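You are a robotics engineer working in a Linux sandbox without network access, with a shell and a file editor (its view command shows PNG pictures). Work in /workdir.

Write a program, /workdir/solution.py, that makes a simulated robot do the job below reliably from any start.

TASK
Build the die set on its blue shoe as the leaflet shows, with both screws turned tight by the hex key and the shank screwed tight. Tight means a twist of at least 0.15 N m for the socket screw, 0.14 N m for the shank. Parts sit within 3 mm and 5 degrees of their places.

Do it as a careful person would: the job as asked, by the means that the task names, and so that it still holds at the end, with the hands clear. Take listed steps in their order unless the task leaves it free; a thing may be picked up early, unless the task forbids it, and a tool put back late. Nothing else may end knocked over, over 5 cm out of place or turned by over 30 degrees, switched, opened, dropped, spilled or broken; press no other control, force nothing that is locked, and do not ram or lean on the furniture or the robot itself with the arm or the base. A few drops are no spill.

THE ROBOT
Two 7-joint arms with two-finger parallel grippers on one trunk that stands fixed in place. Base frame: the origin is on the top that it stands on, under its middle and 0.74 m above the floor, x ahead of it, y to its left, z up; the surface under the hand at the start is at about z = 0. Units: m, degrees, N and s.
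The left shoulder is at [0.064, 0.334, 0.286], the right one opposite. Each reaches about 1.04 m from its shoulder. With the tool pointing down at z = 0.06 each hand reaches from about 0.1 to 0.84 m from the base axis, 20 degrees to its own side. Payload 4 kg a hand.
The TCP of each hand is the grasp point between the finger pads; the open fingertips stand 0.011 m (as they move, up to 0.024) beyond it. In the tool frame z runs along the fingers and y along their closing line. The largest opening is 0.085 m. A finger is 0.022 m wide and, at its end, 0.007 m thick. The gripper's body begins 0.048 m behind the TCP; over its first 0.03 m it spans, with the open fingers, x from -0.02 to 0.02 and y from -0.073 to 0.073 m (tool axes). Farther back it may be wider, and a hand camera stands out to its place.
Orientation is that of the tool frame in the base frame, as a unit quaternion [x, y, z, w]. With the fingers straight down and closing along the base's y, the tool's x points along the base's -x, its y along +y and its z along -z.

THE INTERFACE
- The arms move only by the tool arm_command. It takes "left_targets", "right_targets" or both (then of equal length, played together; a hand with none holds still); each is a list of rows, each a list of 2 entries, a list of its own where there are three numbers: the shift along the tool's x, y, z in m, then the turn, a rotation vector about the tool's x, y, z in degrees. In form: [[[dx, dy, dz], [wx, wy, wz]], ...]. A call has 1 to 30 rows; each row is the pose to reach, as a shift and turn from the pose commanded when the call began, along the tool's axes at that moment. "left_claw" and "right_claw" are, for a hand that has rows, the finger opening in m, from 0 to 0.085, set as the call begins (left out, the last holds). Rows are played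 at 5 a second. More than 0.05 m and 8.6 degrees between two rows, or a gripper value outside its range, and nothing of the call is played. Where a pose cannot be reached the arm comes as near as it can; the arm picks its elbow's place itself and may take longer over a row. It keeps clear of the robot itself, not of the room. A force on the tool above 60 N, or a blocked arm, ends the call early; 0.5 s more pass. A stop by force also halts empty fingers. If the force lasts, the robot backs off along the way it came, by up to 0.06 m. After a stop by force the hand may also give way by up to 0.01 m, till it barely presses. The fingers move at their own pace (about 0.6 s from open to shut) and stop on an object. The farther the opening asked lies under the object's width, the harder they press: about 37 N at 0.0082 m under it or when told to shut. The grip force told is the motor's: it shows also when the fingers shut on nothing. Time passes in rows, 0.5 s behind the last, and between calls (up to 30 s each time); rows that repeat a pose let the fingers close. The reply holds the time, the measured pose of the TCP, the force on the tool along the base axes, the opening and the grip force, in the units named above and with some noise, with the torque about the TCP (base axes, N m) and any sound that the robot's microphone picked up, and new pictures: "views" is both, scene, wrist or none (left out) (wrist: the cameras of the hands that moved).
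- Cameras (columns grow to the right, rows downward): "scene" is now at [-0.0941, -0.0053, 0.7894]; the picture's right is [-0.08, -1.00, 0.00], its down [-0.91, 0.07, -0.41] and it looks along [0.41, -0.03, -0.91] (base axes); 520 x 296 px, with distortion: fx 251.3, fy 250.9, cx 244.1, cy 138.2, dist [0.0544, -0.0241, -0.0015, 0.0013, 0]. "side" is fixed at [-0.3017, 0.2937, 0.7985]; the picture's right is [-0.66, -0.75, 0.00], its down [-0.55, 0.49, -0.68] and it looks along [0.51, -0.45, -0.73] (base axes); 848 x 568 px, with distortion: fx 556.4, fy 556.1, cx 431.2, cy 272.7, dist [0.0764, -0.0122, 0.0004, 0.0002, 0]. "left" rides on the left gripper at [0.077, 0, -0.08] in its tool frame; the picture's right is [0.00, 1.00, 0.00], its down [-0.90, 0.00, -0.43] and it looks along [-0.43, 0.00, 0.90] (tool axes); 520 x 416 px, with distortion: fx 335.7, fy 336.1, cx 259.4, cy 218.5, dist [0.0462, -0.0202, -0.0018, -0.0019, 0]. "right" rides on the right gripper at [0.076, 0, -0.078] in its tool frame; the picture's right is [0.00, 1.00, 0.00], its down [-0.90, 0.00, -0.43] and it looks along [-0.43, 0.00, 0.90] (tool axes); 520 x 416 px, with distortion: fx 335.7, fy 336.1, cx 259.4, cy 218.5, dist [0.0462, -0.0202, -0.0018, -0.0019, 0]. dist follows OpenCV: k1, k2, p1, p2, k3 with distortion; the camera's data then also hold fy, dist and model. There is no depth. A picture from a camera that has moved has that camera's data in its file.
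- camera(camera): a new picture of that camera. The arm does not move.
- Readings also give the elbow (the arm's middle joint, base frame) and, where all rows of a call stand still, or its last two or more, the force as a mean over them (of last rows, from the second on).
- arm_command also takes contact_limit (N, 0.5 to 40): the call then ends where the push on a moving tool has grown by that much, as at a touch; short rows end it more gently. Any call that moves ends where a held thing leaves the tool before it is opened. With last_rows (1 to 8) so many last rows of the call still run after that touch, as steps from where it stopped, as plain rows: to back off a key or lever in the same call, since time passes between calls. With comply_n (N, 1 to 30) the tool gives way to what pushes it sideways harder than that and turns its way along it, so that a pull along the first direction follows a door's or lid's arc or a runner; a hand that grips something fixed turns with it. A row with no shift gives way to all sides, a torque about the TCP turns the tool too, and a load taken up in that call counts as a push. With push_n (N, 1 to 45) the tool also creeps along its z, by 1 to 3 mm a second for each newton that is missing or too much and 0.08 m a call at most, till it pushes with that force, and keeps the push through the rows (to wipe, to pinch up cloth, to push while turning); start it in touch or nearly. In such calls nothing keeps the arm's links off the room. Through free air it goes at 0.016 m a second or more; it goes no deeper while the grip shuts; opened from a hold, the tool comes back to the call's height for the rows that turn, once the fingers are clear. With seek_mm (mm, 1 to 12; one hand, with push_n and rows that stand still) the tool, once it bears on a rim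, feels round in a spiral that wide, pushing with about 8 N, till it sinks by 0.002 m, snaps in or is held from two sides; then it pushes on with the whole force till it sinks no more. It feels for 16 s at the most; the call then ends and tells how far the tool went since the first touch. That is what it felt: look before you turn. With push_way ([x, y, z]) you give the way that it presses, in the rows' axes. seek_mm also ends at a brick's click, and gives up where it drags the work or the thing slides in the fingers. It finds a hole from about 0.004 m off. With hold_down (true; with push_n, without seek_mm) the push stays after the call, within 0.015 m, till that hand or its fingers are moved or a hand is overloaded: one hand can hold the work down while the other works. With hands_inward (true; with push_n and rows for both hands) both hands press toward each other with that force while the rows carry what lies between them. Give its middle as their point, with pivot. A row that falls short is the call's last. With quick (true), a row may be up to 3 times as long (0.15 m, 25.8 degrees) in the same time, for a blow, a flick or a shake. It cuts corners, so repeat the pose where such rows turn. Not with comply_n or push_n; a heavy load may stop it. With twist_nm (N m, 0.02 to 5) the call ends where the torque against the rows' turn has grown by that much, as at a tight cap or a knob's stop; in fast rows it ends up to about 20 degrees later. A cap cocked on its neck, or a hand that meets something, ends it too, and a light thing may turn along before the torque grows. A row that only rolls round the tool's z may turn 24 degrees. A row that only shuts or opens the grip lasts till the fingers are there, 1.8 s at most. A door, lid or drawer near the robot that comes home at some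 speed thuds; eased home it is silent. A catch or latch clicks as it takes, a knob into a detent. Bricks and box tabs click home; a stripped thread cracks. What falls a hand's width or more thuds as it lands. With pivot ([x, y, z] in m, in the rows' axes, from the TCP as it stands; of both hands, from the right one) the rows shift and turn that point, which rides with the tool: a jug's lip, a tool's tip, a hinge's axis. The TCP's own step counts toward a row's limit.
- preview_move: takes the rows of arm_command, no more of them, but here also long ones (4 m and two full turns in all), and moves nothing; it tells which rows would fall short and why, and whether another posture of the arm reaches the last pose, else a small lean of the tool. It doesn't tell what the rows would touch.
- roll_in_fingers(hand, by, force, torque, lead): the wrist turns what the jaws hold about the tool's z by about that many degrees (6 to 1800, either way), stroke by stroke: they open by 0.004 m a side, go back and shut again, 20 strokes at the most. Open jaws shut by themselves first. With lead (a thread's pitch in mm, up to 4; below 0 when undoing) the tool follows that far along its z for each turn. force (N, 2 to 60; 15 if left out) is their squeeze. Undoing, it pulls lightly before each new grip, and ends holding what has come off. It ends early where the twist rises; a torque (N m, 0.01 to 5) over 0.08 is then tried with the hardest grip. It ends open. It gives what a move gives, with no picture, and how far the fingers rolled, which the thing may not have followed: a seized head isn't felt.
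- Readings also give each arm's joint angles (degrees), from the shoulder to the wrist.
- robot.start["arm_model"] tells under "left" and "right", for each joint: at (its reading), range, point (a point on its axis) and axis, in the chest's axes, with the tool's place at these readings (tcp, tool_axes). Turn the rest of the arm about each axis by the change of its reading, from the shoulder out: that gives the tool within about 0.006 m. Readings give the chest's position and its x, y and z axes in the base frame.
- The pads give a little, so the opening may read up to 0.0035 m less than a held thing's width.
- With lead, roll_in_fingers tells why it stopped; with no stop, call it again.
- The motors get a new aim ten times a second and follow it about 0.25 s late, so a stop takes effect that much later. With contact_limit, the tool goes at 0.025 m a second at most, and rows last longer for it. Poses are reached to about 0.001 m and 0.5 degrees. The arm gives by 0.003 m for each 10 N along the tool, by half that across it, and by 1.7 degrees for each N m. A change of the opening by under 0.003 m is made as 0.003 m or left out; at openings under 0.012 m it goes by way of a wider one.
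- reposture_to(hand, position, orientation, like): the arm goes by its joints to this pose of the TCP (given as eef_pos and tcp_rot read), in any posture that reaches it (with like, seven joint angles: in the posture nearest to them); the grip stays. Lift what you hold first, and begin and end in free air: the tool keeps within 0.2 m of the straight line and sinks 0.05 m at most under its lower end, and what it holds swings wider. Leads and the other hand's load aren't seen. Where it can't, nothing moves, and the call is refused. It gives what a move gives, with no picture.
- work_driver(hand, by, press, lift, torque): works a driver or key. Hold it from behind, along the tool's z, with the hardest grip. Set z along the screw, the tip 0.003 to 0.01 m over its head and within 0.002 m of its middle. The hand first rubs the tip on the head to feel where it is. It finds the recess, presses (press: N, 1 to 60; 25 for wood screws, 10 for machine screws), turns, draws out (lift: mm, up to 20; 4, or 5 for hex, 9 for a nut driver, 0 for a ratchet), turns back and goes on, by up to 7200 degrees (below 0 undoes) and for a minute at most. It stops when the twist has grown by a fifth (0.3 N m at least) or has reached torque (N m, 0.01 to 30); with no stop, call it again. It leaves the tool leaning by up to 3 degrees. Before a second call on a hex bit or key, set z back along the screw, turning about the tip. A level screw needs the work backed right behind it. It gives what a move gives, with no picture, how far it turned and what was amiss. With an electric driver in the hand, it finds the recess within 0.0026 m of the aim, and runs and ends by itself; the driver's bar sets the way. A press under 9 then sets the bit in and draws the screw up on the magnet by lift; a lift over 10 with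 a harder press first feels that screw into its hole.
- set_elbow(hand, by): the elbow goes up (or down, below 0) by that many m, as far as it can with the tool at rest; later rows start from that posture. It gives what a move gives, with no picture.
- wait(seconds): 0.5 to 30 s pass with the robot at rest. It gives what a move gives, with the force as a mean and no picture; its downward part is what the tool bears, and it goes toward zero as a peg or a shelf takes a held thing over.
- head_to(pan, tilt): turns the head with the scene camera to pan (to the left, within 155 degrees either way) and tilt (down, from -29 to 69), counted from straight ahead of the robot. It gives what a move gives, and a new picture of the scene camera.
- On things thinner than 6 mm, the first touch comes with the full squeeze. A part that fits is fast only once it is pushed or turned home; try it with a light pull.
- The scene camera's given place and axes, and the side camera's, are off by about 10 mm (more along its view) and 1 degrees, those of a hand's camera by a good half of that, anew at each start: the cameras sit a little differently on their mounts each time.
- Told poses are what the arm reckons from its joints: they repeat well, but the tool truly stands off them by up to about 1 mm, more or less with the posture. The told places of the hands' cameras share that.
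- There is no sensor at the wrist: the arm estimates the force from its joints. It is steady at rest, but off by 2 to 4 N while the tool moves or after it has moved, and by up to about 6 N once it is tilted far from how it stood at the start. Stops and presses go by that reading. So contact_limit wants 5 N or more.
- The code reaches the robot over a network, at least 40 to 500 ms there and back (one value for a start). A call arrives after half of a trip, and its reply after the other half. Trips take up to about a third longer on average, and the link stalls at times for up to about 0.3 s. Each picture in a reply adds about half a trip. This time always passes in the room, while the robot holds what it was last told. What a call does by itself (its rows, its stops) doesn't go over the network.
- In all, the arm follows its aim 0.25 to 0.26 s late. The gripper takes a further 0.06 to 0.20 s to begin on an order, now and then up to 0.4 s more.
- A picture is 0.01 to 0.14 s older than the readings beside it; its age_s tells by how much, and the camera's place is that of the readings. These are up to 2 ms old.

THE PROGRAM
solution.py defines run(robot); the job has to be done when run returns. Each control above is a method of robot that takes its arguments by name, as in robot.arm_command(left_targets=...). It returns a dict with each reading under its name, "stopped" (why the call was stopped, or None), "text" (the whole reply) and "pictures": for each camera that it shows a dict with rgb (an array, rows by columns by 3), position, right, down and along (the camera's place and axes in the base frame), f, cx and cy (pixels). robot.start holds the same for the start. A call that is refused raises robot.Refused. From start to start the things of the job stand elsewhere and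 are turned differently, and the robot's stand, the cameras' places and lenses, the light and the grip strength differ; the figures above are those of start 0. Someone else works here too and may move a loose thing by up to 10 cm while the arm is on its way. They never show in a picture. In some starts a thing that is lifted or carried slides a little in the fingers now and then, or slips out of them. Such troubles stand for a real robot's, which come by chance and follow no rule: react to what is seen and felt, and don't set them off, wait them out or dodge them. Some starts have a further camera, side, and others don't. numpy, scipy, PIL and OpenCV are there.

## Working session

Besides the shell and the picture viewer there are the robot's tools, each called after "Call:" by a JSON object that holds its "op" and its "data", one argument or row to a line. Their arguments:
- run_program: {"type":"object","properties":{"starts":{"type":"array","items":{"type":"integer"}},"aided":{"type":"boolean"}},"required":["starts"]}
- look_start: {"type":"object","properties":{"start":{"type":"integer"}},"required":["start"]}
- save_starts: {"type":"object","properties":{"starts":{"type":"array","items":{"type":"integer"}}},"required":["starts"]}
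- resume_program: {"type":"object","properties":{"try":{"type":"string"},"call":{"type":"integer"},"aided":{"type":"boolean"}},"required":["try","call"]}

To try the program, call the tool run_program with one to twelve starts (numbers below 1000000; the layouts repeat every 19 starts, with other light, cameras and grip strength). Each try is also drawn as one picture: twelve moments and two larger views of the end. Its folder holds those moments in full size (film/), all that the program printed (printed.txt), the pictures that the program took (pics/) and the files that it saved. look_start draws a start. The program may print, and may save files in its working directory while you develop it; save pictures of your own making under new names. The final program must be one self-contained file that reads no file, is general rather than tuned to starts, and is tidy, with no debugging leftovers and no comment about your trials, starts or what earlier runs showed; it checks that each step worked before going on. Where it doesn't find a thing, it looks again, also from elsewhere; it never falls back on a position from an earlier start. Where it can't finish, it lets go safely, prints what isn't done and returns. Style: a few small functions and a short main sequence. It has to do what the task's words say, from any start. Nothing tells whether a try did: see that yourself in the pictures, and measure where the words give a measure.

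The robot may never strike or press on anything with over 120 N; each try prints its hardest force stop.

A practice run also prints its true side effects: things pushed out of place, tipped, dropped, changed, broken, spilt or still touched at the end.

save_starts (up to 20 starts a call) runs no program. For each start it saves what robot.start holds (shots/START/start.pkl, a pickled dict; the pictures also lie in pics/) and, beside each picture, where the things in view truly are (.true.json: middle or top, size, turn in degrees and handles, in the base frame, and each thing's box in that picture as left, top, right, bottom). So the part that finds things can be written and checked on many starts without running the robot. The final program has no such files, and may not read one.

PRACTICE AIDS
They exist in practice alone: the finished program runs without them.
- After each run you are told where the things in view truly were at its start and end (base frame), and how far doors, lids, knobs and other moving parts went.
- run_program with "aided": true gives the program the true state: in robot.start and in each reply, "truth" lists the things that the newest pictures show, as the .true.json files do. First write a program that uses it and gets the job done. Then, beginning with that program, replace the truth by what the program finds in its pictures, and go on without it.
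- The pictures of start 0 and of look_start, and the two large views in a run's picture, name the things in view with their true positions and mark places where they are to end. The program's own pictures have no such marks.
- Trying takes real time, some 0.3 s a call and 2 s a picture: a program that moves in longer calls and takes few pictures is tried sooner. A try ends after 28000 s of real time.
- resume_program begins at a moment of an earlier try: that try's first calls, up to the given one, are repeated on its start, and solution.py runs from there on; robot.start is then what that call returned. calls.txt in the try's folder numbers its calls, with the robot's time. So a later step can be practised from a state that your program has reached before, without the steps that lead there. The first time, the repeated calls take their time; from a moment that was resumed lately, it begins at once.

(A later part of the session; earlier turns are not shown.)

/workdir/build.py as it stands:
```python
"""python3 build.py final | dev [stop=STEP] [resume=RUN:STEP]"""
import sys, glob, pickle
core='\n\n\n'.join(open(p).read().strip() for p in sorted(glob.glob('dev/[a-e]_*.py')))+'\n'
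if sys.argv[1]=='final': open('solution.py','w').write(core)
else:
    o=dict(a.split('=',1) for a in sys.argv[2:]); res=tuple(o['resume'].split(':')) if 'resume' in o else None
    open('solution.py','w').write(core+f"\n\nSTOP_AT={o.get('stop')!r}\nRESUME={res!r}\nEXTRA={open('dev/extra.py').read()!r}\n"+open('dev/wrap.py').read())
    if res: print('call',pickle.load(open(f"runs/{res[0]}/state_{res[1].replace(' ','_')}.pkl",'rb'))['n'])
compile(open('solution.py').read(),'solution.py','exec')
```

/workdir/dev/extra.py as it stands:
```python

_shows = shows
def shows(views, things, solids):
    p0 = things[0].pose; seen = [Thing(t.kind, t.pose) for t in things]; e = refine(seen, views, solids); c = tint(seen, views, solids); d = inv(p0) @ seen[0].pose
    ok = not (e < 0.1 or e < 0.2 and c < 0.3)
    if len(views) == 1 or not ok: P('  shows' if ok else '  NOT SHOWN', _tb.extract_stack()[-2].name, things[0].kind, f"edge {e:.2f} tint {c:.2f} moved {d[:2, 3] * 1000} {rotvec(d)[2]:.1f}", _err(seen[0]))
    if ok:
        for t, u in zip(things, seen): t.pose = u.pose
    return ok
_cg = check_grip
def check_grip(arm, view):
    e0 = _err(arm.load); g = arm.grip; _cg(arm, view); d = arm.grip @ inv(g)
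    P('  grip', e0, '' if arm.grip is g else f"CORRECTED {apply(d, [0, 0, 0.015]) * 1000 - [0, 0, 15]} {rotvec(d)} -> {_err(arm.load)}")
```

View /workdir/v/a.png

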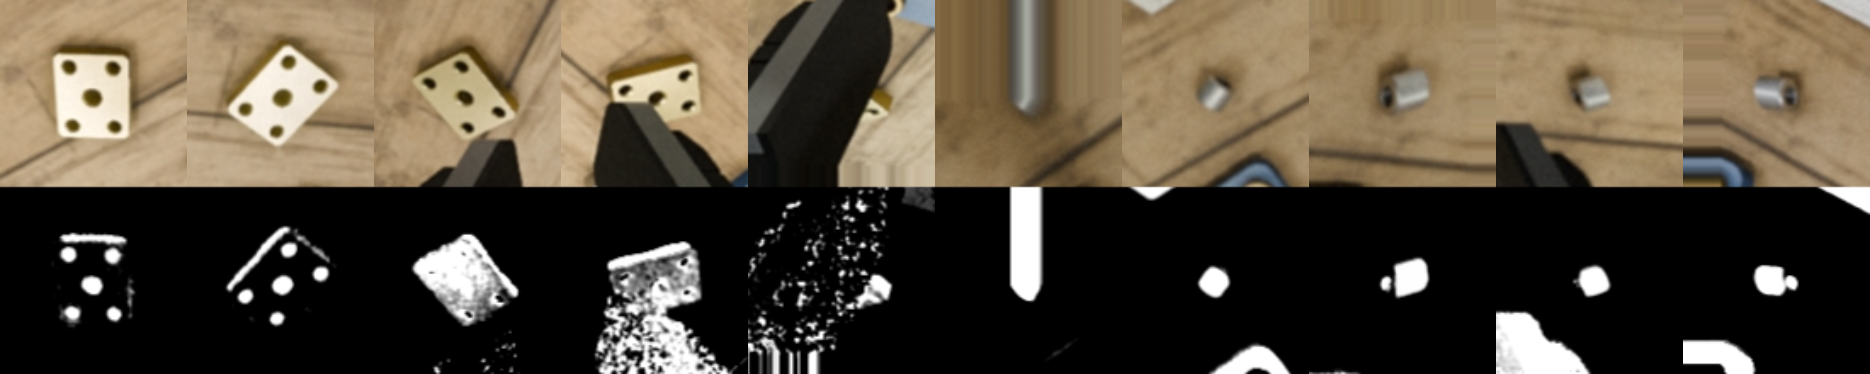

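```bash
cd /workdir && ls && wc -l dev/*.py build.py && cat dev/a_world.py
```

```text
build.py
dev
fix6.pkl
held17.pkl
keylog.py
mont.py
pics
plan_test.py
runs
shots
solution.py
start0
t1.py
t10.py
t11.py
t12.py
t13.py
t14.py
t15.py
t16.py
t17.py
t18.py
t19.py
t2.py
t20.py
t21.py
t22.py
t23.py
t24.py
t25.py
t26.py
t3.py
t30.py
t31.py
t32.py
t33.py
t34.py
t35.py
t36.py
t37.py
t38.py
t39.py
t4.py
t40.py
t41.py
t42.py
t5.py
t6.py
t7.py
t8.py
t9.py
tools_truth.py
v
   178 dev/a_world.py
   196 dev/b_arm.py
    37 dev/base0.py
    67 dev/base1.py
   257 dev/c_eyes.py
    62 dev/cam.py
   387 dev/d_bench.py
    27 dev/e1.py
    35 dev/e2.py
    46 dev/e3.py
    87 dev/e4.py
    38 dev/e5.py
    57 dev/e6.py
    22 dev/e7.py
   201 dev/e_build.py
    13 dev/extra.py
    28 dev/extra_head.py
    26 dev/fake.py
    73 dev/lab.py
    86 dev/wrap.py
     9 build.py
  1932 total
"""Builds the die set on its shoe: die block, bush, stripper plate, screws, pillars, springs, top plate, punch, shank."""
from collections import Counter, namedtuple
from functools import cache
from itertools import combinations, islice, product

import cv2
import numpy as np
from scipy.ndimage import maximum_filter, maximum_filter1d, uniform_filter1d
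from scipy.optimize import least_squares
from scipy.spatial.transform import Rotation

MM = 0.001
UP = np.array([0.0, 0.0, 1.0])
inv, norm = np.linalg.inv, np.linalg.norm


class Trouble(Exception):
    """A step did not go as it should."""


# ---------------------------------------------------------------- poses (4 x 4 matrices; m and degrees)

def shift(x=0.0, y=0.0, z=0.0):
    pose = np.eye(4)
    pose[:3, 3] = x, y, z
    return pose


def turn(x=0.0, y=0.0, z=0.0):
    pose = np.eye(4)
    pose[:3, :3] = cv2.Rodrigues(np.radians([x, y, z]))[0]
    return pose


def apply(pose, points):
    return np.asarray(points) @ pose[:3, :3].T + pose[:3, 3]


def rotvec(pose):
    return Rotation.from_matrix(pose[:3, :3]).as_rotvec(degrees=True)


def heading(way):
    return np.degrees(np.arctan2(way[1], way[0]))


def wrap(angle):
    return (angle + 180) % 360 - 180


def swing(start, end):
    """The shortest turn that takes one direction into another."""
    axis = np.cross(start, end)
    if norm(axis) < 1e-9:
        return turn(x=0 if np.dot(start, end) > 0 else 180)
    return turn(*axis / norm(axis) * np.degrees(np.arctan2(norm(axis), np.dot(start, end))))


def downward(place, yaw, pitch=0.0):
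    """A tool pose with the fingers down and the camera toward yaw."""
    return shift(*place) @ turn(z=yaw) @ turn(x=180) @ turn(y=pitch)


def camera_pose(picture):
    pose = shift(*picture["position"])
    pose[:3, :3] = Rotation.from_matrix(np.c_[picture["right"], picture["down"], picture["along"]]).as_matrix()
    return pose


def line(start, goal, step=0.04):
    """Poses along the straight line to the goal."""
    way, angle = goal[:3, 3] - start[:3, 3], rotvec(inv(start) @ goal)
    count = min(int(max(norm(way) / step, norm(angle) / 8)) + 1, 30)
    return [shift(*way * k / count) @ start @ turn(*angle * k / count) for k in range(1, count + 1)]


# ---------------------------------------------------------------- the shapes of things (given in mm)

Solid = namedtuple("Solid", "frame half corner")


def slab(length, width, foot, top, corner=0.0, at=(0, 0), lean=np.eye(4)):
    """A prism with rounded corners."""
    frame = shift(at[0] * MM, at[1] * MM, (foot + top) / 2 * MM) @ lean
    return Solid(frame, np.array([length, width, top - foot]) / 2 * MM, corner * MM)


def rod(diameter, foot, top, **where):
    return slab(diameter, diameter, foot, top, diameter / 2, **where)


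def link(start, end, radius):
    """A rod between two points (m)."""
    frame = shift(*(start + end) / 2) @ swing(UP, end - start)
    return Solid(frame, np.array([radius, radius, norm(end - start) / 2]), radius)


def placed(pose, solids):
    return [solid._replace(frame=pose @ solid.frame) for solid in solids]


def distance(points, solids):
    """From each point to the nearest solid; below zero inside."""
    nearest = np.full(points.shape[:-1], 1.0)
    for frame, half, corner in solids:
        q = np.abs((points - frame[:3, 3]) @ frame[:3, :3]) - half + [corner, corner, 0]
        side = np.hypot(*np.moveaxis(np.maximum(q[..., :2], 0), -1, 0)) + np.minimum(q[..., :2].max(-1), 0) - corner
        gap = np.hypot(np.maximum(side, 0), np.maximum(q[..., 2], 0)) + np.minimum(np.maximum(side, q[..., 2]), 0)
        nearest = np.minimum(nearest, gap)
    return nearest


def skin(solid, spacing):
    """Points that cover a solid's surface."""
    axes = [np.linspace(-h, h, 2 * int(np.ceil(h / spacing)) + 1) for h in solid.half]
    points = np.stack(np.meshgrid(*axes), -1).reshape(-1, 3)
    points = points[(np.abs(points) > solid.half - 1e-9).any(1)]
    core = np.clip(points[:, :2], solid.corner - solid.half[:2], solid.half[:2] - solid.corner)
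    out = points[:, :2] - core
    points[:, :2] = core + out * np.minimum(1, solid.corner / np.maximum(norm(out, axis=1, keepdims=True), 1e-9))
    return apply(solid.frame, points)


Kind = namedtuple("Kind", "solids bevel rings colour rests symmetry", defaults=((0, 90), 0))
DOWELS, TAPPED, BORES = [(-21, 14), (21, -14)], [(21, 14), (-21, -14)], {"thin pillar": -56, "thick pillar": 56}
CORNER_HOLES = DOWELS + TAPPED

# solids: the most striking one first; rings: x, y, z and diameter of the rims of holes; rests: the tilts in which
# the thing can lie; symmetry: the turn about its axis that leaves it alike (0 for round things)
KINDS = {
    "shoe": Kind([slab(156, 84, 0, 20, 8)] + [rod(7, 20, 42, at=at) for at in DOWELS], 0.2,
                 [(-56, 0, 20, 19), (56, 0, 20, 23), (0, 0, 19, 12)] + [(*at, 19, 8.5) for at in TAPPED],
                 "blue", (0,), 360),
    "hex key": Kind([rod(15.5, 66, 150, lean=turn(y=90)), rod(6.5, 0, 100)], 3.8, [], "red", (0,), 180),
    "spring": Kind([rod(30.4, 0, 50)], 0, [(0, 0, 50, 21)], "red"),
    "stripper plate": Kind([slab(60, 48, 0, 12, 4)], 0.2, [(0, 0, 11, 11.5)] + [(*at, 11, 8.5) for at in CORNER_HOLES],
                           "brass", (0,), 180),
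    "top plate": Kind([slab(146, 40, 0, 12, 10), rod(25, 12, 19, at=(-56, 0)), rod(29, 12, 19, at=(56, 0)),
                       rod(26.5, 12, 20.5)], 0.2, [(-56, 0, 19, 16.5), (56, 0, 19, 20.5), (0, 0, 19.5, 10.5)],
                      "blue", (0,), 360),
    "die block": Kind([slab(60, 48, 0, 16, 4)], 0.2, [(0, 0, 15, 20.5)] + [(*at, 15, 8.3) for at in CORNER_HOLES],
                      "grey", (0,), 180),
    "thick pillar": Kind([rod(20, 0, 100)], 1.5, [], "grey"),
    "thin pillar": Kind([rod(16, 0, 100)], 1.6, [], "grey"),
    "shank": Kind([rod(35, 0, 24), rod(20, 24, 52)], 1.2, [], "grey", (0, 106, 91)),
    "screw": Kind([rod(13, 38, 46), rod(8, 0, 38)], 0.5, [], "dark", (86,)),
    "punch": Kind([rod(16, 46, 56), rod(10, 0, 46)], 0.3, [], "grey", (0, 86)),
    "bush": Kind([rod(20, 0, 16)], 0.8, [(0, 0, 16, 10.5)], "grey"),
    "leaflet": Kind([slab(420, 2, -16, 281, lean=turn(x=-26.8))], 0, [], "grey", (0,), 360),
}


class Thing:
    def __init__(self, kind, pose):
        self.kind, self.pose, self.shape = kind, pose, KINDS[kind]
        self.height = max(solid.frame[2, 3] + np.abs(solid.frame[2, :3]) @ solid.half for solid in self.shape.solids)

    @property
    def solids(self):
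        return placed(self.pose, self.shape.solids)

    @property
    def middle(self):
        return apply(self.pose, UP * self.height / 2)

    @property
    def upright(self):
        return self.pose[2, 2] > 0.9


def resting(kind, place, yaw, tilt=0.0, level=0.0):
    """A thing with its middle over place, tilted from upright toward yaw and bearing on the given level."""
    thing = Thing(kind, turn(z=yaw) @ turn(y=tilt))
    lowest = min(skin(solid, 0.01)[:, 2].min() for solid in thing.solids)
    thing.pose = shift(*(np.asarray(place[:2]) - thing.middle[:2]), level - lowest) @ thing.pose
    return thing
```

```bash
cd /workdir && cat dev/b_arm.py
```

```text
# ---------------------------------------------------------------- the arms

OPEN = 0.085
STILL = [[0, 0, 0], [0, 0, 0]]
HAND_BODY = [slab(38, 86, -100, -66, 8), slab(36, 56, -66, -48), slab(20, 36, -120, -82, at=(-43, 0)),
             slab(26, 28, -111, -85, at=(79, 0), lean=turn(y=-25)), slab(36, 14, -122, -102, at=(52, 0)),
             rod(78, -160, -99), slab(50, 92, -172, -133, 8, at=(58, 0)), rod(86, -310, -160)]
BODY_POINTS = np.concatenate([skin(solid, max(0.015, min(solid.half) * 0.75)) for solid in HAND_BODY])


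def fingertip(opening):
    """How far the fingertips stand beyond the TCP."""
    return np.interp(opening, [0, 0.016, 0.035, 0.048, 0.06, 0.07, OPEN],
                     [0.024, 0.0244, 0.0232, 0.0214, 0.019, 0.0164, 0.011])


def bar(start, end, width):
    """A link of a finger between two pivots (their y and z in the tool's frame)."""
    frame = shift(0, *(start + end) / 2 * MM) @ turn(x=heading(end - start)) @ turn(y=90)
    return Solid(frame, np.array([7, norm(end - start) / 2 + 7, width / 2]) * MM, 7 * MM)


def finger_solids(opening):
    tip, gap = fingertip(opening) / MM, opening / 2 / MM
    root, joint, heel, knuckle, drive = np.array([(13, -77), (gap + 7.5, tip - 44.5), (gap + 25.5, tip - 51),
                                                  (min(56 + gap / 3, 62), -63.5 - 0.56 * gap), (36, -83)])
    finger = [slab(22, 7.5, tip - 38, tip, at=(0, gap + 3.75)), slab(15, 7, tip - 38, tip - 6, at=(0, gap + 10)),
              bar(root, joint, 38), bar(joint, heel, 27), bar(heel, knuckle, 27), bar(knuckle, drive, 14)]
    return finger + placed(turn(z=180), finger)


@cache
def finger_points(millimetres):
    return np.concatenate([skin(solid, 0.012) for solid in finger_solids(millimetres * MM)])


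def outline(opening, load=()):
    """Points on the fingers and on what they carry, in the tool's frame."""
    return np.concatenate([finger_points(round(opening / MM))] + [skin(solid, 0.011) for solid in load])


class Arm:
    def __init__(self, robot, name):
        self.robot, self.name = robot, name
        self.side = 1 if name == "left" else -1
        model = robot.start["arm_model"][name]
        points = np.array(model["point"]) + robot.start["chest position"]
        self.shoulder = np.array([*points[0, :2], points[1, 2]])
        self.upper, self.fore = norm(points[3] - points[1]), norm(points[5] - points[3])
        self.hand = norm(np.array(model["tcp"]) - model["point"][5])
        self.base = link(self.shoulder * [1, 1, 0], self.shoulder + UP * 0.06, 0.058)
        self.wound = model["at"][6] * model["axis"][6][2]
        self.mount = self.load = self.grip = None
        self.read(robot.start)
        self.home, self.camera = self.pose, inv(self.pose) @ camera_pose(robot.start["pictures"][name])

    def read(self, reply):
        self.pose = shift(*reply[f"{self.name}_eef_pos"])
        self.pose[:3, :3] = Rotation.from_quat(reply[f"{self.name}_tcp_rot"]).as_matrix()
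        self.opening = reply[f"{self.name}_grip_width"]
        self.force = np.array(reply[f"{self.name}_force"])
        self.elbow = np.array(reply[f"{self.name}_elbow"])
        if self.load:
            self.load.pose = self.pose @ self.grip
        return reply

    def is_at(self, pose, within):
        miss = inv(self.pose) @ pose
        return max(norm(miss[:3, 3]), 0.1 * norm(np.radians(rotvec(miss)))) < within

    def wrist(self, pose):
        return pose[:3, 3] - self.hand * pose[:3, 2]

    def posture(self, pose):
        """The lean, bend, roll, nod and spin of the joints for a tool pose with the elbow up, and the elbow's place."""
        way = self.wrist(pose) - self.shoulder
        bend = np.arccos(np.clip((way @ way - self.upper ** 2 - self.fore ** 2) / (2 * self.upper * self.fore), -1, 1))
        lean = np.arctan2(norm(way[:2]), way[2])
        lean -= np.arctan2(self.fore * np.sin(bend), self.upper + self.fore * np.cos(bend))
        upper_arm = turn(z=heading(way)) @ turn(y=np.degrees(lean))
        rest = (upper_arm @ turn(y=np.degrees(bend)))[:3, :3].T @ pose[:3, :3]
        angles = (np.degrees(lean), np.degrees(bend), heading(rest[:, 2]),
                  np.degrees(np.arccos(np.clip(rest[2, 2], -1, 1))), heading([rest[2, 0], -rest[2, 1]]))
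        return angles, self.shoulder + upper_arm[:3, 2] * self.upper

    def slack(self, pose):
        """How many degrees the posture for a pose keeps from the nearest limit or stretched joint."""
        lean, bend, roll, nod, spin = self.posture(pose)[0]
        return min(lean + 2, bend - 15, 143 - bend, 120 - abs(roll), nod - 10, 113 - nod, 168 - abs(spin))

    def solids(self, pose, elbow):
        return ([self.base, link(self.shoulder, elbow, 0.058), link(elbow, self.wrist(pose), 0.055)]
                + placed(pose, HAND_BODY + finger_solids(self.opening)))

    def clearance(self, poses, points, solids):
        """The least room between the solids and this arm at any of the poses; points are those of outline()."""
        poses = np.array(poses)
        places, axes = poses[:, None, :3, 3], poses[:, :3, :3].transpose(0, 2, 1)
        spine = places + np.outer([0.04, -0.04, -0.12, -0.2, -0.28], UP) @ axes
        joints = np.array([[self.wrist(pose), self.posture(pose)[1], self.shoulder] for pose in poses])
        limbs = np.linspace(joints[:, :2], joints[:, 1:], 8)
        tips, body = places + points @ axes, places + BODY_POINTS @ axes
        room = min(body[..., 2].min() - 0.004, distance(limbs, solids).min() - 0.06)
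        for solid in solids + [self.base]:
            near = distance(spine, [solid]).min(1) < 0.15
            if near.any():
                room = min(room, distance(tips[near], [solid]).min(), distance(body[near], [solid]).min() - 0.002)
        return room

    def polar(self, pose):
        """A tool pose as the wrist's bearing and reach from the shoulder, the height, the tilt and the spin."""
        way = self.wrist(pose) - self.shoulder
        own = turn(z=-heading(way)) @ pose
        tilt = swing(-UP, own[:3, 2])
        return np.array([heading(way), norm(way[:2]), pose[2, 3], *rotvec(tilt)[:2], heading((tilt.T @ own)[:, 0])])

    def unpolar(self, bearing, reach, height, tilt_x=0.0, tilt_y=0.0, spin=0.0):
        pose = turn(z=bearing) @ turn(tilt_x, tilt_y) @ downward((0, 0, 0), spin)
        place = self.shoulder + apply(turn(z=bearing), [reach, 0, 0]) + self.hand * pose[:3, 2]
        return shift(place[0], place[1], height) @ pose

    def arc(self, start, end):
        """Poses that lead round the shoulder from one pose to another, a row apart."""
        first, last = self.polar(start), self.polar(end)
        probe = [self.unpolar(*state) for state in np.linspace(first, last, 7)]
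        steps = [inv(a) @ b for a, b in zip(probe, probe[1:])]
        count = int(6 * max(max(norm(step[:3, 3]) / 0.046, norm(rotvec(step)) / 8) for step in steps)) + 1
        return [self.unpolar(*state) for state in np.linspace(first, last, count + 1)[1:]]

    def route(self, start, goal, points, solids):
        """A low and roomy way up from the start, across and down to the goal, if need be with the arm drawn in
        on the way; None if there is none."""
        best, most = None, 0.003
        for drawn_in, floor in product((False, True), (0.07, 0.1, 0.135, 0.17, 0.22, 0.29, 0.04)):
            first, last = [shift(z=max(floor - apply(pose, points)[:, 2].min(), 0)) @ pose for pose in (start, goal)]
            stops = [first, last]
            if drawn_in:
                near, far = sorted(map(self.polar, stops), key=lambda state: state[1])
                bearing, _, height, *attitude = 0.3 * near + 0.7 * far
                stops.insert(1, self.unpolar(bearing, 0.38, height, *attitude))
            across = [pose for a, b in zip(stops, stops[1:]) for pose in self.arc(a, b)]
            if min(map(self.slack, across)) < 0:
                continue
            halves = [line(a, b, 0.03)[0] for a, b in zip([first] + across, across)]
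            free = self.clearance(across + halves, points, solids)
            if free > most and self.clearance(line(start, first, 0.015) + line(last, goal, 0.015), points, solids) > 0.001:
                best, most = line(start, first) + across + line(last, goal), free + 0.002
            if most > 0.017:
                break
        return best

    def rows(self, poses):
        rows, last = [], np.zeros(3)
        for pose in poses:
            step = inv(self.pose) @ pose
            angle = rotvec(step)
            last = min(angle, angle * (1 - 360 / max(norm(angle), 1e-9)), key=lambda a: norm(a - last))
            rows.append([step[:3, 3].tolist(), last.tolist()])
        return rows

    def can_follow(self, *legs):
        rows = self.rows([pose for leg in legs for pose in leg[::-int(np.ceil(len(leg) / (30 // len(legs))))][::-1]])
        return "fall short" not in self.robot.preview_move(**{f"{self.name}_targets": rows})["text"]

    def command(self, rows, opening=None, **options):
        if opening is not None:
            options[f"{self.name}_claw"] = float(np.clip(opening, 0, OPEN))
        return self.read(self.robot.arm_command(**{f"{self.name}_targets": rows}, **options))

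    def follow(self, poses, opening=None):
        for first in range(0, len(poses), 29):
            chunk = poses[first:first + 29]
            stopped = self.command(self.rows(chunk + chunk[-1:]), opening)["stopped"]
            if not stopped and not self.is_at(chunk[-1], 0.0015):
                stopped = self.command(self.rows(line(self.pose, chunk[-1], 0.01)))["stopped"]
            if stopped or not self.is_at(chunk[-1], 0.004):
                raise Trouble(f"the {self.name} arm did not get there ({stopped or 'out of reach'})")

    def move(self, goal, opening=None, step=0.04):
        self.follow(line(self.pose, goal, step), opening)

    def feel(self, goal, force, step=0.005):
        """Goes straight to the goal, or till it meets that force; tells whether it did."""
        return bool(self.command(self.rows(line(self.pose, goal, step)), contact_limit=force)["stopped"])

    def fingers(self, opening):
        self.command([STILL], opening)

    def push(self, force, rows=10, **options):
        """Presses straight down with that force."""
        self.command([STILL] * rows, push_n=force, push_way=(-self.pose[2, :3]).tolist(), **options)

    def raise_elbow(self):
        """Brings the elbow back up to where the plans expect it."""
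        if self.posture(self.pose)[1][2] > self.elbow[2] + 0.012:
            self.read(self.robot.set_elbow(hand=self.name, by=0.2))
```

```bash
cd /workdir && cat dev/c_eyes.py
```

```text
# ---------------------------------------------------------------- pictures

def colour_maps(rgb):
    """How much each pixel is of each colour (0 to 1), judged against the wood of the bench."""
    r, g, b = cv2.split(np.log(cv2.GaussianBlur(np.float32(rgb), (0, 0), 0.7) + 12))
    tones = np.dstack([r - g, b - g, (r + g + b) / 3])
    wood = tones[(abs(tones[..., 0] - 0.22) < 0.17) & (abs(tones[..., 1] + 0.35) < 0.25) & (tones[..., 2] > 4.3)]
    wood = np.median(np.float32([*wood[::23], (0.17, -0.29, 4.9)]), axis=0)
    richness = np.clip((wood[0] - wood[1]) / 0.47, 0.6, 1.1)
    warm, cool, light = cv2.split((tones - wood) / np.float32([richness, richness, 1]))
    red = np.clip((warm + 0.5 * cool - 0.09) / 0.1, 0, 1)
    blue = np.clip((-warm - 0.22) / 0.1, 0, 1)
    dark = np.clip((-light - 0.8) / 0.6, 0, 1) * np.clip((cool + 0.12) / 0.12, 0, 1) * (1 - red)
    steel = np.clip((0.5 * cool - 0.8 * warm - 0.15 * np.clip(light, -0.25, 0.3) - 0.1) / 0.07, 0, 1)
    grey = np.maximum(steel * (1 - red), dark)
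    brass = np.clip((-warm - np.maximum(0.53 * cool, 0.3 * cool) - 0.035) / 0.04, 0, 1) * (1 - blue)
    return {"grey": grey, "dark": dark, "blue": (blue + grey) / 2, "red": red, "brass": brass}


class View:
    """A picture freed of its distortion, the place of its camera, and the solids that stood in the way."""

    def __init__(self, picture, blockers, told, mount=None):
        self.lens = np.array([[picture["f"], 0, picture["cx"]], [0, picture.get("fy", picture["f"]), picture["cy"]], UP])
        self.size, self.blockers = picture["rgb"].shape[1::-1], blockers
        distortion = np.array(picture.get("dist", np.zeros(5)), float)
        maps = cv2.initUndistortRectifyMap(self.lens, distortion, None, self.lens, self.size, cv2.CV_32FC1)
        self.rgb = cv2.remap(picture["rgb"], *maps, cv2.INTER_CUBIC, borderMode=cv2.BORDER_REPLICATE)
        self.frame = cv2.remap(np.ones(self.rgb.shape[:2], np.float32), *maps, cv2.INTER_NEAREST)
        self.colours, self.told = colour_maps(self.rgb), told
        self.correct(np.zeros(6) if mount is None else mount)

    def correct(self, mount):
        self.pose = self.told @ shift(*mount[:3]) @ turn(*mount[3:])
        self.place, self.projection = self.pose[:3, 3], self.lens @ inv(self.pose)[:3]

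    def pixels(self, points):
        own = apply(self.projection, points)
        return own[..., :2] / np.maximum(own[..., 2:], 0.01)

    def ground(self, pixels):
        ways = np.c_[pixels, np.ones(len(pixels))] @ (self.pose[:3, :3] @ inv(self.lens)).T
        return self.place - ways * self.place[2] / np.minimum(ways[:, 2:], -0.05)

    def in_the_way(self, solids):
        """The solids and the robot, less what carries the camera."""
        return [solid for solid in solids + self.blockers if distance(self.place, [solid]) > 0.022]

    def sees(self, points, solids):
        """Which of the points are in the picture and hidden by none of the solids."""
        sight, size = np.linspace(points.mean(0), self.place, 30), np.ptp(points, axis=0).max()
        solids = [solid for solid in self.in_the_way(solids) if distance(sight, [solid]).min() < size + 0.02]
        length = norm(sight[-1] - sight[0])
        steps = np.geomspace(0.0025, length - 0.03, 36)
        probes = points[:, None] + (self.place - points[:, None]) * steps[:, None] / length
        clear = (distance(probes, solids) > 0.03 * steps - 0.0005).all(1)
        return clear & (sample(self.frame, self.pixels(points)[None])[0] > 0.99)

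    def uncovered(self, solids):
        """1 where the picture shows neither the robot nor any of the solids."""
        mask = self.frame.copy()
        for solid in self.in_the_way(solids):
            points = skin(solid._replace(half=solid.half + 0.002), max(solid.half) / 2)
            points = points[(points - self.place) @ self.pose[:3, 2] > 0.02]
            if len(points):
                cv2.fillConvexPoly(mask, cv2.convexHull(np.int32(np.clip(self.pixels(points), -9999, 9999))), 0)
        return mask

    def from_above(self, image, area, level):
        """The image as a map of an area at that level."""
        plane = (shift(z=level) @ area.corner)[:, [0, 1, 3]] * [CELL, CELL, 1]
        return cv2.warpPerspective(image, self.projection @ plane, area.cells,
                                   flags=cv2.INTER_LINEAR | cv2.WARP_INVERSE_MAP)


def sample(image, pixels):
    return cv2.remap(image, np.float32(pixels), None, cv2.INTER_LINEAR)


def calibrate(views):
    """How a hand's camera truly sits on its mount: its views must then agree on the grain of the bench top."""
    sift = cv2.SIFT_create(1500, contrastThreshold=0.008, enable_precise_upscale=True)
    found = [sift.detectAndCompute(cv2.cvtColor(view.rgb, cv2.COLOR_RGB2GRAY), None) for view in views]
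    spots = [np.array([spot.pt for spot in keys]) for keys, _ in found]
    pairs = []
    for i, j in combinations(range(len(views)), 2):
        matches = cv2.BFMatcher().knnMatch(found[i][1], found[j][1], k=2)
        one, two = np.reshape([(a.queryIdx, a.trainIdx) for a, b in matches if a.distance < 0.8 * b.distance],
                              (-1, 2)).astype(int).T
        near = norm(views[i].ground(spots[i][one]) - views[j].ground(spots[j][two]), axis=1) < 0.03
        pairs.append((views[i], spots[i][one[near]], views[j], spots[j][two[near]]))

    def gaps(mount):
        for view in views:
            view.correct(mount)
        return np.concatenate([(a.ground(one) - b.ground(two))[:, :2].ravel() for a, one, b, two in pairs])

    mount = np.zeros(6)
    for scale in (0.004, 0.001, 0.0004):
        mount = least_squares(gaps, mount, loss="cauchy", f_scale=scale, x_scale=[1, 1, 1, 200, 200, 200]).x
    gaps(mount)
    return mount


# ---------------------------------------------------------------- finding things

CELL, SPAN = 0.002, 160
Area = namedtuple("Area", "corner cells")
IN_RACK = {"thin pillar": 0.006, "thick pillar": 0.006, "hex key": 0.005}
ON_BENCH, IN_HAND = np.array([1, 1, 0, 0, 0, 1]), np.array([1, 0, 1, 0, 1, 0])


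@cache
def rims(kind):
    """Points on a kind's rims, each with a second one a little farther along."""
    shape = KINDS[kind]
    loops = [(frame @ shift(z=end * half[2]), half[:2] - shape.bevel * MM, corner - shape.bevel * MM)
             for frame, half, corner in shape.solids for end in (-1, 1)]
    loops += [(shift(x * MM, y * MM, z * MM), np.full(2, d / 2 * MM), d / 2 * MM) for x, y, z, d in shape.rings]
    pairs = []
    for frame, half, corner in loops:
        angles = np.radians(np.arange(1, 362, 2))
        ways = np.c_[np.cos(angles), np.sin(angles)]
        loop = np.sign(ways) * (half - corner) + ways * corner
        along = np.r_[0, np.cumsum(norm(np.diff(loop, axis=0), axis=1))]
        stops = np.linspace(0, along[-1], int(np.clip(along[-1] / 0.003, 16, 80)), endpoint=False)[:, None] + [0, 1e-4]
        pairs.append(apply(frame, np.stack([*(np.interp(stops, along, column) for column in loop.T), 0 * stops], -1)))
    return np.concatenate(pairs)


def contours(thing, eye):
    """A thing's rims, and the lines along which its sides turn away from the eye."""
    pairs = [apply(thing.pose, rims(thing.kind))]
    for frame, half, corner in thing.solids:
        across = np.cross(UP, apply(inv(frame), eye))
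        stops = np.linspace(-half[2], half[2], int(np.clip(half[2] / 0.0015, 3, 40)))[1:-1, None] + [0, 1e-4]
        for way in (across, -across):
            edge = np.sign(way) * (half - corner) + way / max(norm(way), 1e-9) * corner
            pairs.append(apply(frame, edge + stops[..., None] * UP))
    return np.concatenate(pairs)


def edge_profiles(view, things, solids, motions):
    """How strong an edge the picture shows across each visible contour point, at quarter-pixel steps,
    and by how many such steps each of the motions moves that point."""
    pairs = np.concatenate([contours(thing, view.place) for thing in things])
    pairs = pairs[view.sees(pairs[:, 0], solids + [solid for thing in things for solid in thing.solids])]
    if not len(pairs):
        return np.zeros((0, 2 * SPAN + 1)), np.zeros((0, len(motions)))
    spots, ahead = view.pixels(pairs[:, 0]), view.pixels(pairs[:, 1])
    normals = (ahead - spots)[:, ::-1] * [1, -1] / norm(ahead - spots, axis=1, keepdims=True)
    strip = sample(np.float32(view.rgb), spots[:, None] + normals[:, None] * np.arange(-SPAN - 4, SPAN + 5)[:, None] / 4)
    step = norm((strip[:, 8:] - strip[:, :-8]) @ [[1 / 3, 2, 0], [1 / 3, -2, -2], [1 / 3, 0, 2]], axis=-1)
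    step /= uniform_filter1d(strip.mean(-1), 49)[:, 4:-4] + 25
    rates = [((view.pixels(apply(motion, pairs[:, 0])) - spots) * normals).sum(1) * 4 for motion in motions]
    return step / (step + 0.4), np.transpose(rates)


def fit(things, views, solids, frame, freedom, reach, angle):
    """Moves the things together, by up to reach and angle about the frame's free axes, onto the edges in the views.
    Tells how plainly the views show their edges there."""
    limits = np.diag(freedom * np.repeat([reach, angle], 3))[freedom > 0]
    trials = np.array(list(product(np.linspace(-1, 1, 11), repeat=len(limits))))

    def motion(step):
        return frame @ shift(*step[:3]) @ turn(*step[3:]) @ inv(frame)

    for _ in range(3):
        parts = [edge_profiles(view, things, solids, [motion(limit / 10) for limit in limits]) for view in views]
        strength, rates = (np.concatenate(part) for part in zip(*parts))
        if len(strength) < 12:
            return 0.0
        blurred = maximum_filter1d(strength, 1 + 2 * int(np.abs(rates).sum(1).mean() / 2))
        stops = np.clip(np.rint(10 * trials @ rates.T).astype(int) + SPAN, 0, 2 * SPAN)
        scores = blurred[np.arange(len(strength)), stops].mean(1) - 0.01 * (trials ** 2).sum(1)
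        step = motion(trials[scores.argmax()] @ limits)
        for thing in things:
            thing.pose = step @ thing.pose
        limits = limits / 3.5
    return strength[:, SPAN - 2:SPAN + 3].max(1).mean() - np.median(strength[:, SPAN - 40:SPAN + 41], axis=1).mean()


def template(thing):
    """Weights for a map from above: above zero on the thing, below zero round it."""
    cells = np.arange(-int(0.1 / CELL), int(0.1 / CELL) + 1) * CELL
    grid = np.stack(np.meshgrid(cells, cells, np.linspace(0, thing.middle[2] * 2, 12)), -1)
    gap = distance(grid, thing.solids).min(-1)
    on, round_it = gap < 0.0005, (gap > 0.002) & (gap < 0.008)
    for x, y, _, diameter in thing.shape.rings if thing.upright else ():
        on &= norm(grid[:, :, 0, :2] - [x * MM, y * MM], axis=-1) > diameter / 2 * MM
    rim = int(np.abs(cells)[round_it.any(0) | round_it.any(1)].max() * 1.2 / CELL) + 1
    middle = slice(max(len(cells) // 2 - rim, 0), len(cells) // 2 + rim + 1)
    return np.float32(on / on.sum() - round_it / round_it.sum())[middle, middle]


def candidates(kind, tilt, views, masks, area):
    """The few poses in which the colours of the views speak most for such a thing, with their scores."""
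    level = 0 if tilt else IN_RACK.get(kind, 0)
    model = resting(kind, (0, 0), 0, tilt, level)
    face = model.solids[0]
    height = face.frame[2, 3] + (face.half[2] if face.frame[2, 2] > 0.9 else 0)
    maps = sum(view.from_above(np.dstack([view.colours[model.shape.colour] * mask, mask]), area, height)
               for view, mask in zip(views, masks))
    field, weights = (maps[..., 0] + 0.03) / (maps[..., 1] + 0.1), template(model)
    yaws = np.arange(0, 360 if tilt else model.shape.symmetry or 1, 10)
    turns = [cv2.getRotationMatrix2D((len(weights) // 2,) * 2, -float(yaw), 1) for yaw in yaws]
    scores = np.array([cv2.filter2D(field, -1, cv2.warpAffine(weights, each, weights.shape)) for each in turns])
    best = scores.max(0)
    peaks = np.argwhere((best == maximum_filter(best, 11)) & (best > 0.25))
    for row, column in sorted(peaks, key=lambda peak: -best[tuple(peak)])[:4]:
        place = apply(area.corner, [column * CELL, row * CELL, 0])
        yaw = heading(area.corner[:, 0]) + yaws[scores[:, row, column].argmax()]
        for flip in (0, 180) if len(yaws) == 36 else (0,):
            yield best[row, column], resting(kind, place, yaw + flip, tilt, level)


def best_views(thing, views, solids):
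    probes = apply(thing.pose, rims(thing.kind)[::5, 0])
    shown = [view.sees(probes, solids).mean() / norm(view.place - thing.middle) ** 2 for view in views]
    return [views[i] for i in np.argsort(shown)[::-1][:4] if shown[i] > 0]


def refine(things, views, solids, reach=0.004, angle=6.0):
    """Fits things that rest on the bench as one to the best few views of them."""
    lead, views = things[0], best_views(things[0], views, solids)
    freedom = ON_BENCH * [1, 1, 1, 1, 1, bool(lead.shape.symmetry) or not lead.upright]
    return fit(things, views, solids, shift(*lead.middle), freedom, reach, angle) if views else 0.0


def find(kind, views, solids, area):
    """A thing of that kind in the area, apart from the solids; None if the views show none."""
    masks = [view.uncovered(solids) for view in views]
    found = [(score * refine([thing], views, solids), thing) for tilt in KINDS[kind].rests
             for score, thing in candidates(kind, tilt, views, masks, area)]
    score, thing = max(found, key=lambda pair: pair[0], default=(0, None))
    return thing if score > 0.055 else None


def tint(things, views, solids):
    """How much the top of the first thing has its colour in the views."""
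    top = skin(things[0].solids[0], 0.004)
    top = top[top[:, 2] > top[:, 2].max() - 0.003]
    solids = solids + [solid for thing in things[1:] for solid in thing.solids]
    tones = [sample(view.colours[things[0].shape.colour], view.pixels(top)[None])[0, view.sees(top, solids)]
             for view in best_views(things[0], views, solids)]
    return np.concatenate(tones + [[0.0]]).mean()


def shows(views, things, solids):
    """Whether the views show the things about where they are thought to be; if so, fits them to the views."""
    seen = [Thing(thing.kind, thing.pose) for thing in things]
    plain = refine(seen, views, solids)
    if plain < 0.1 or plain < 0.2 and tint(seen, views, solids) < 0.3:
        return False
    for thing, better in zip(things, seen):
        thing.pose = better.pose
    return True
```

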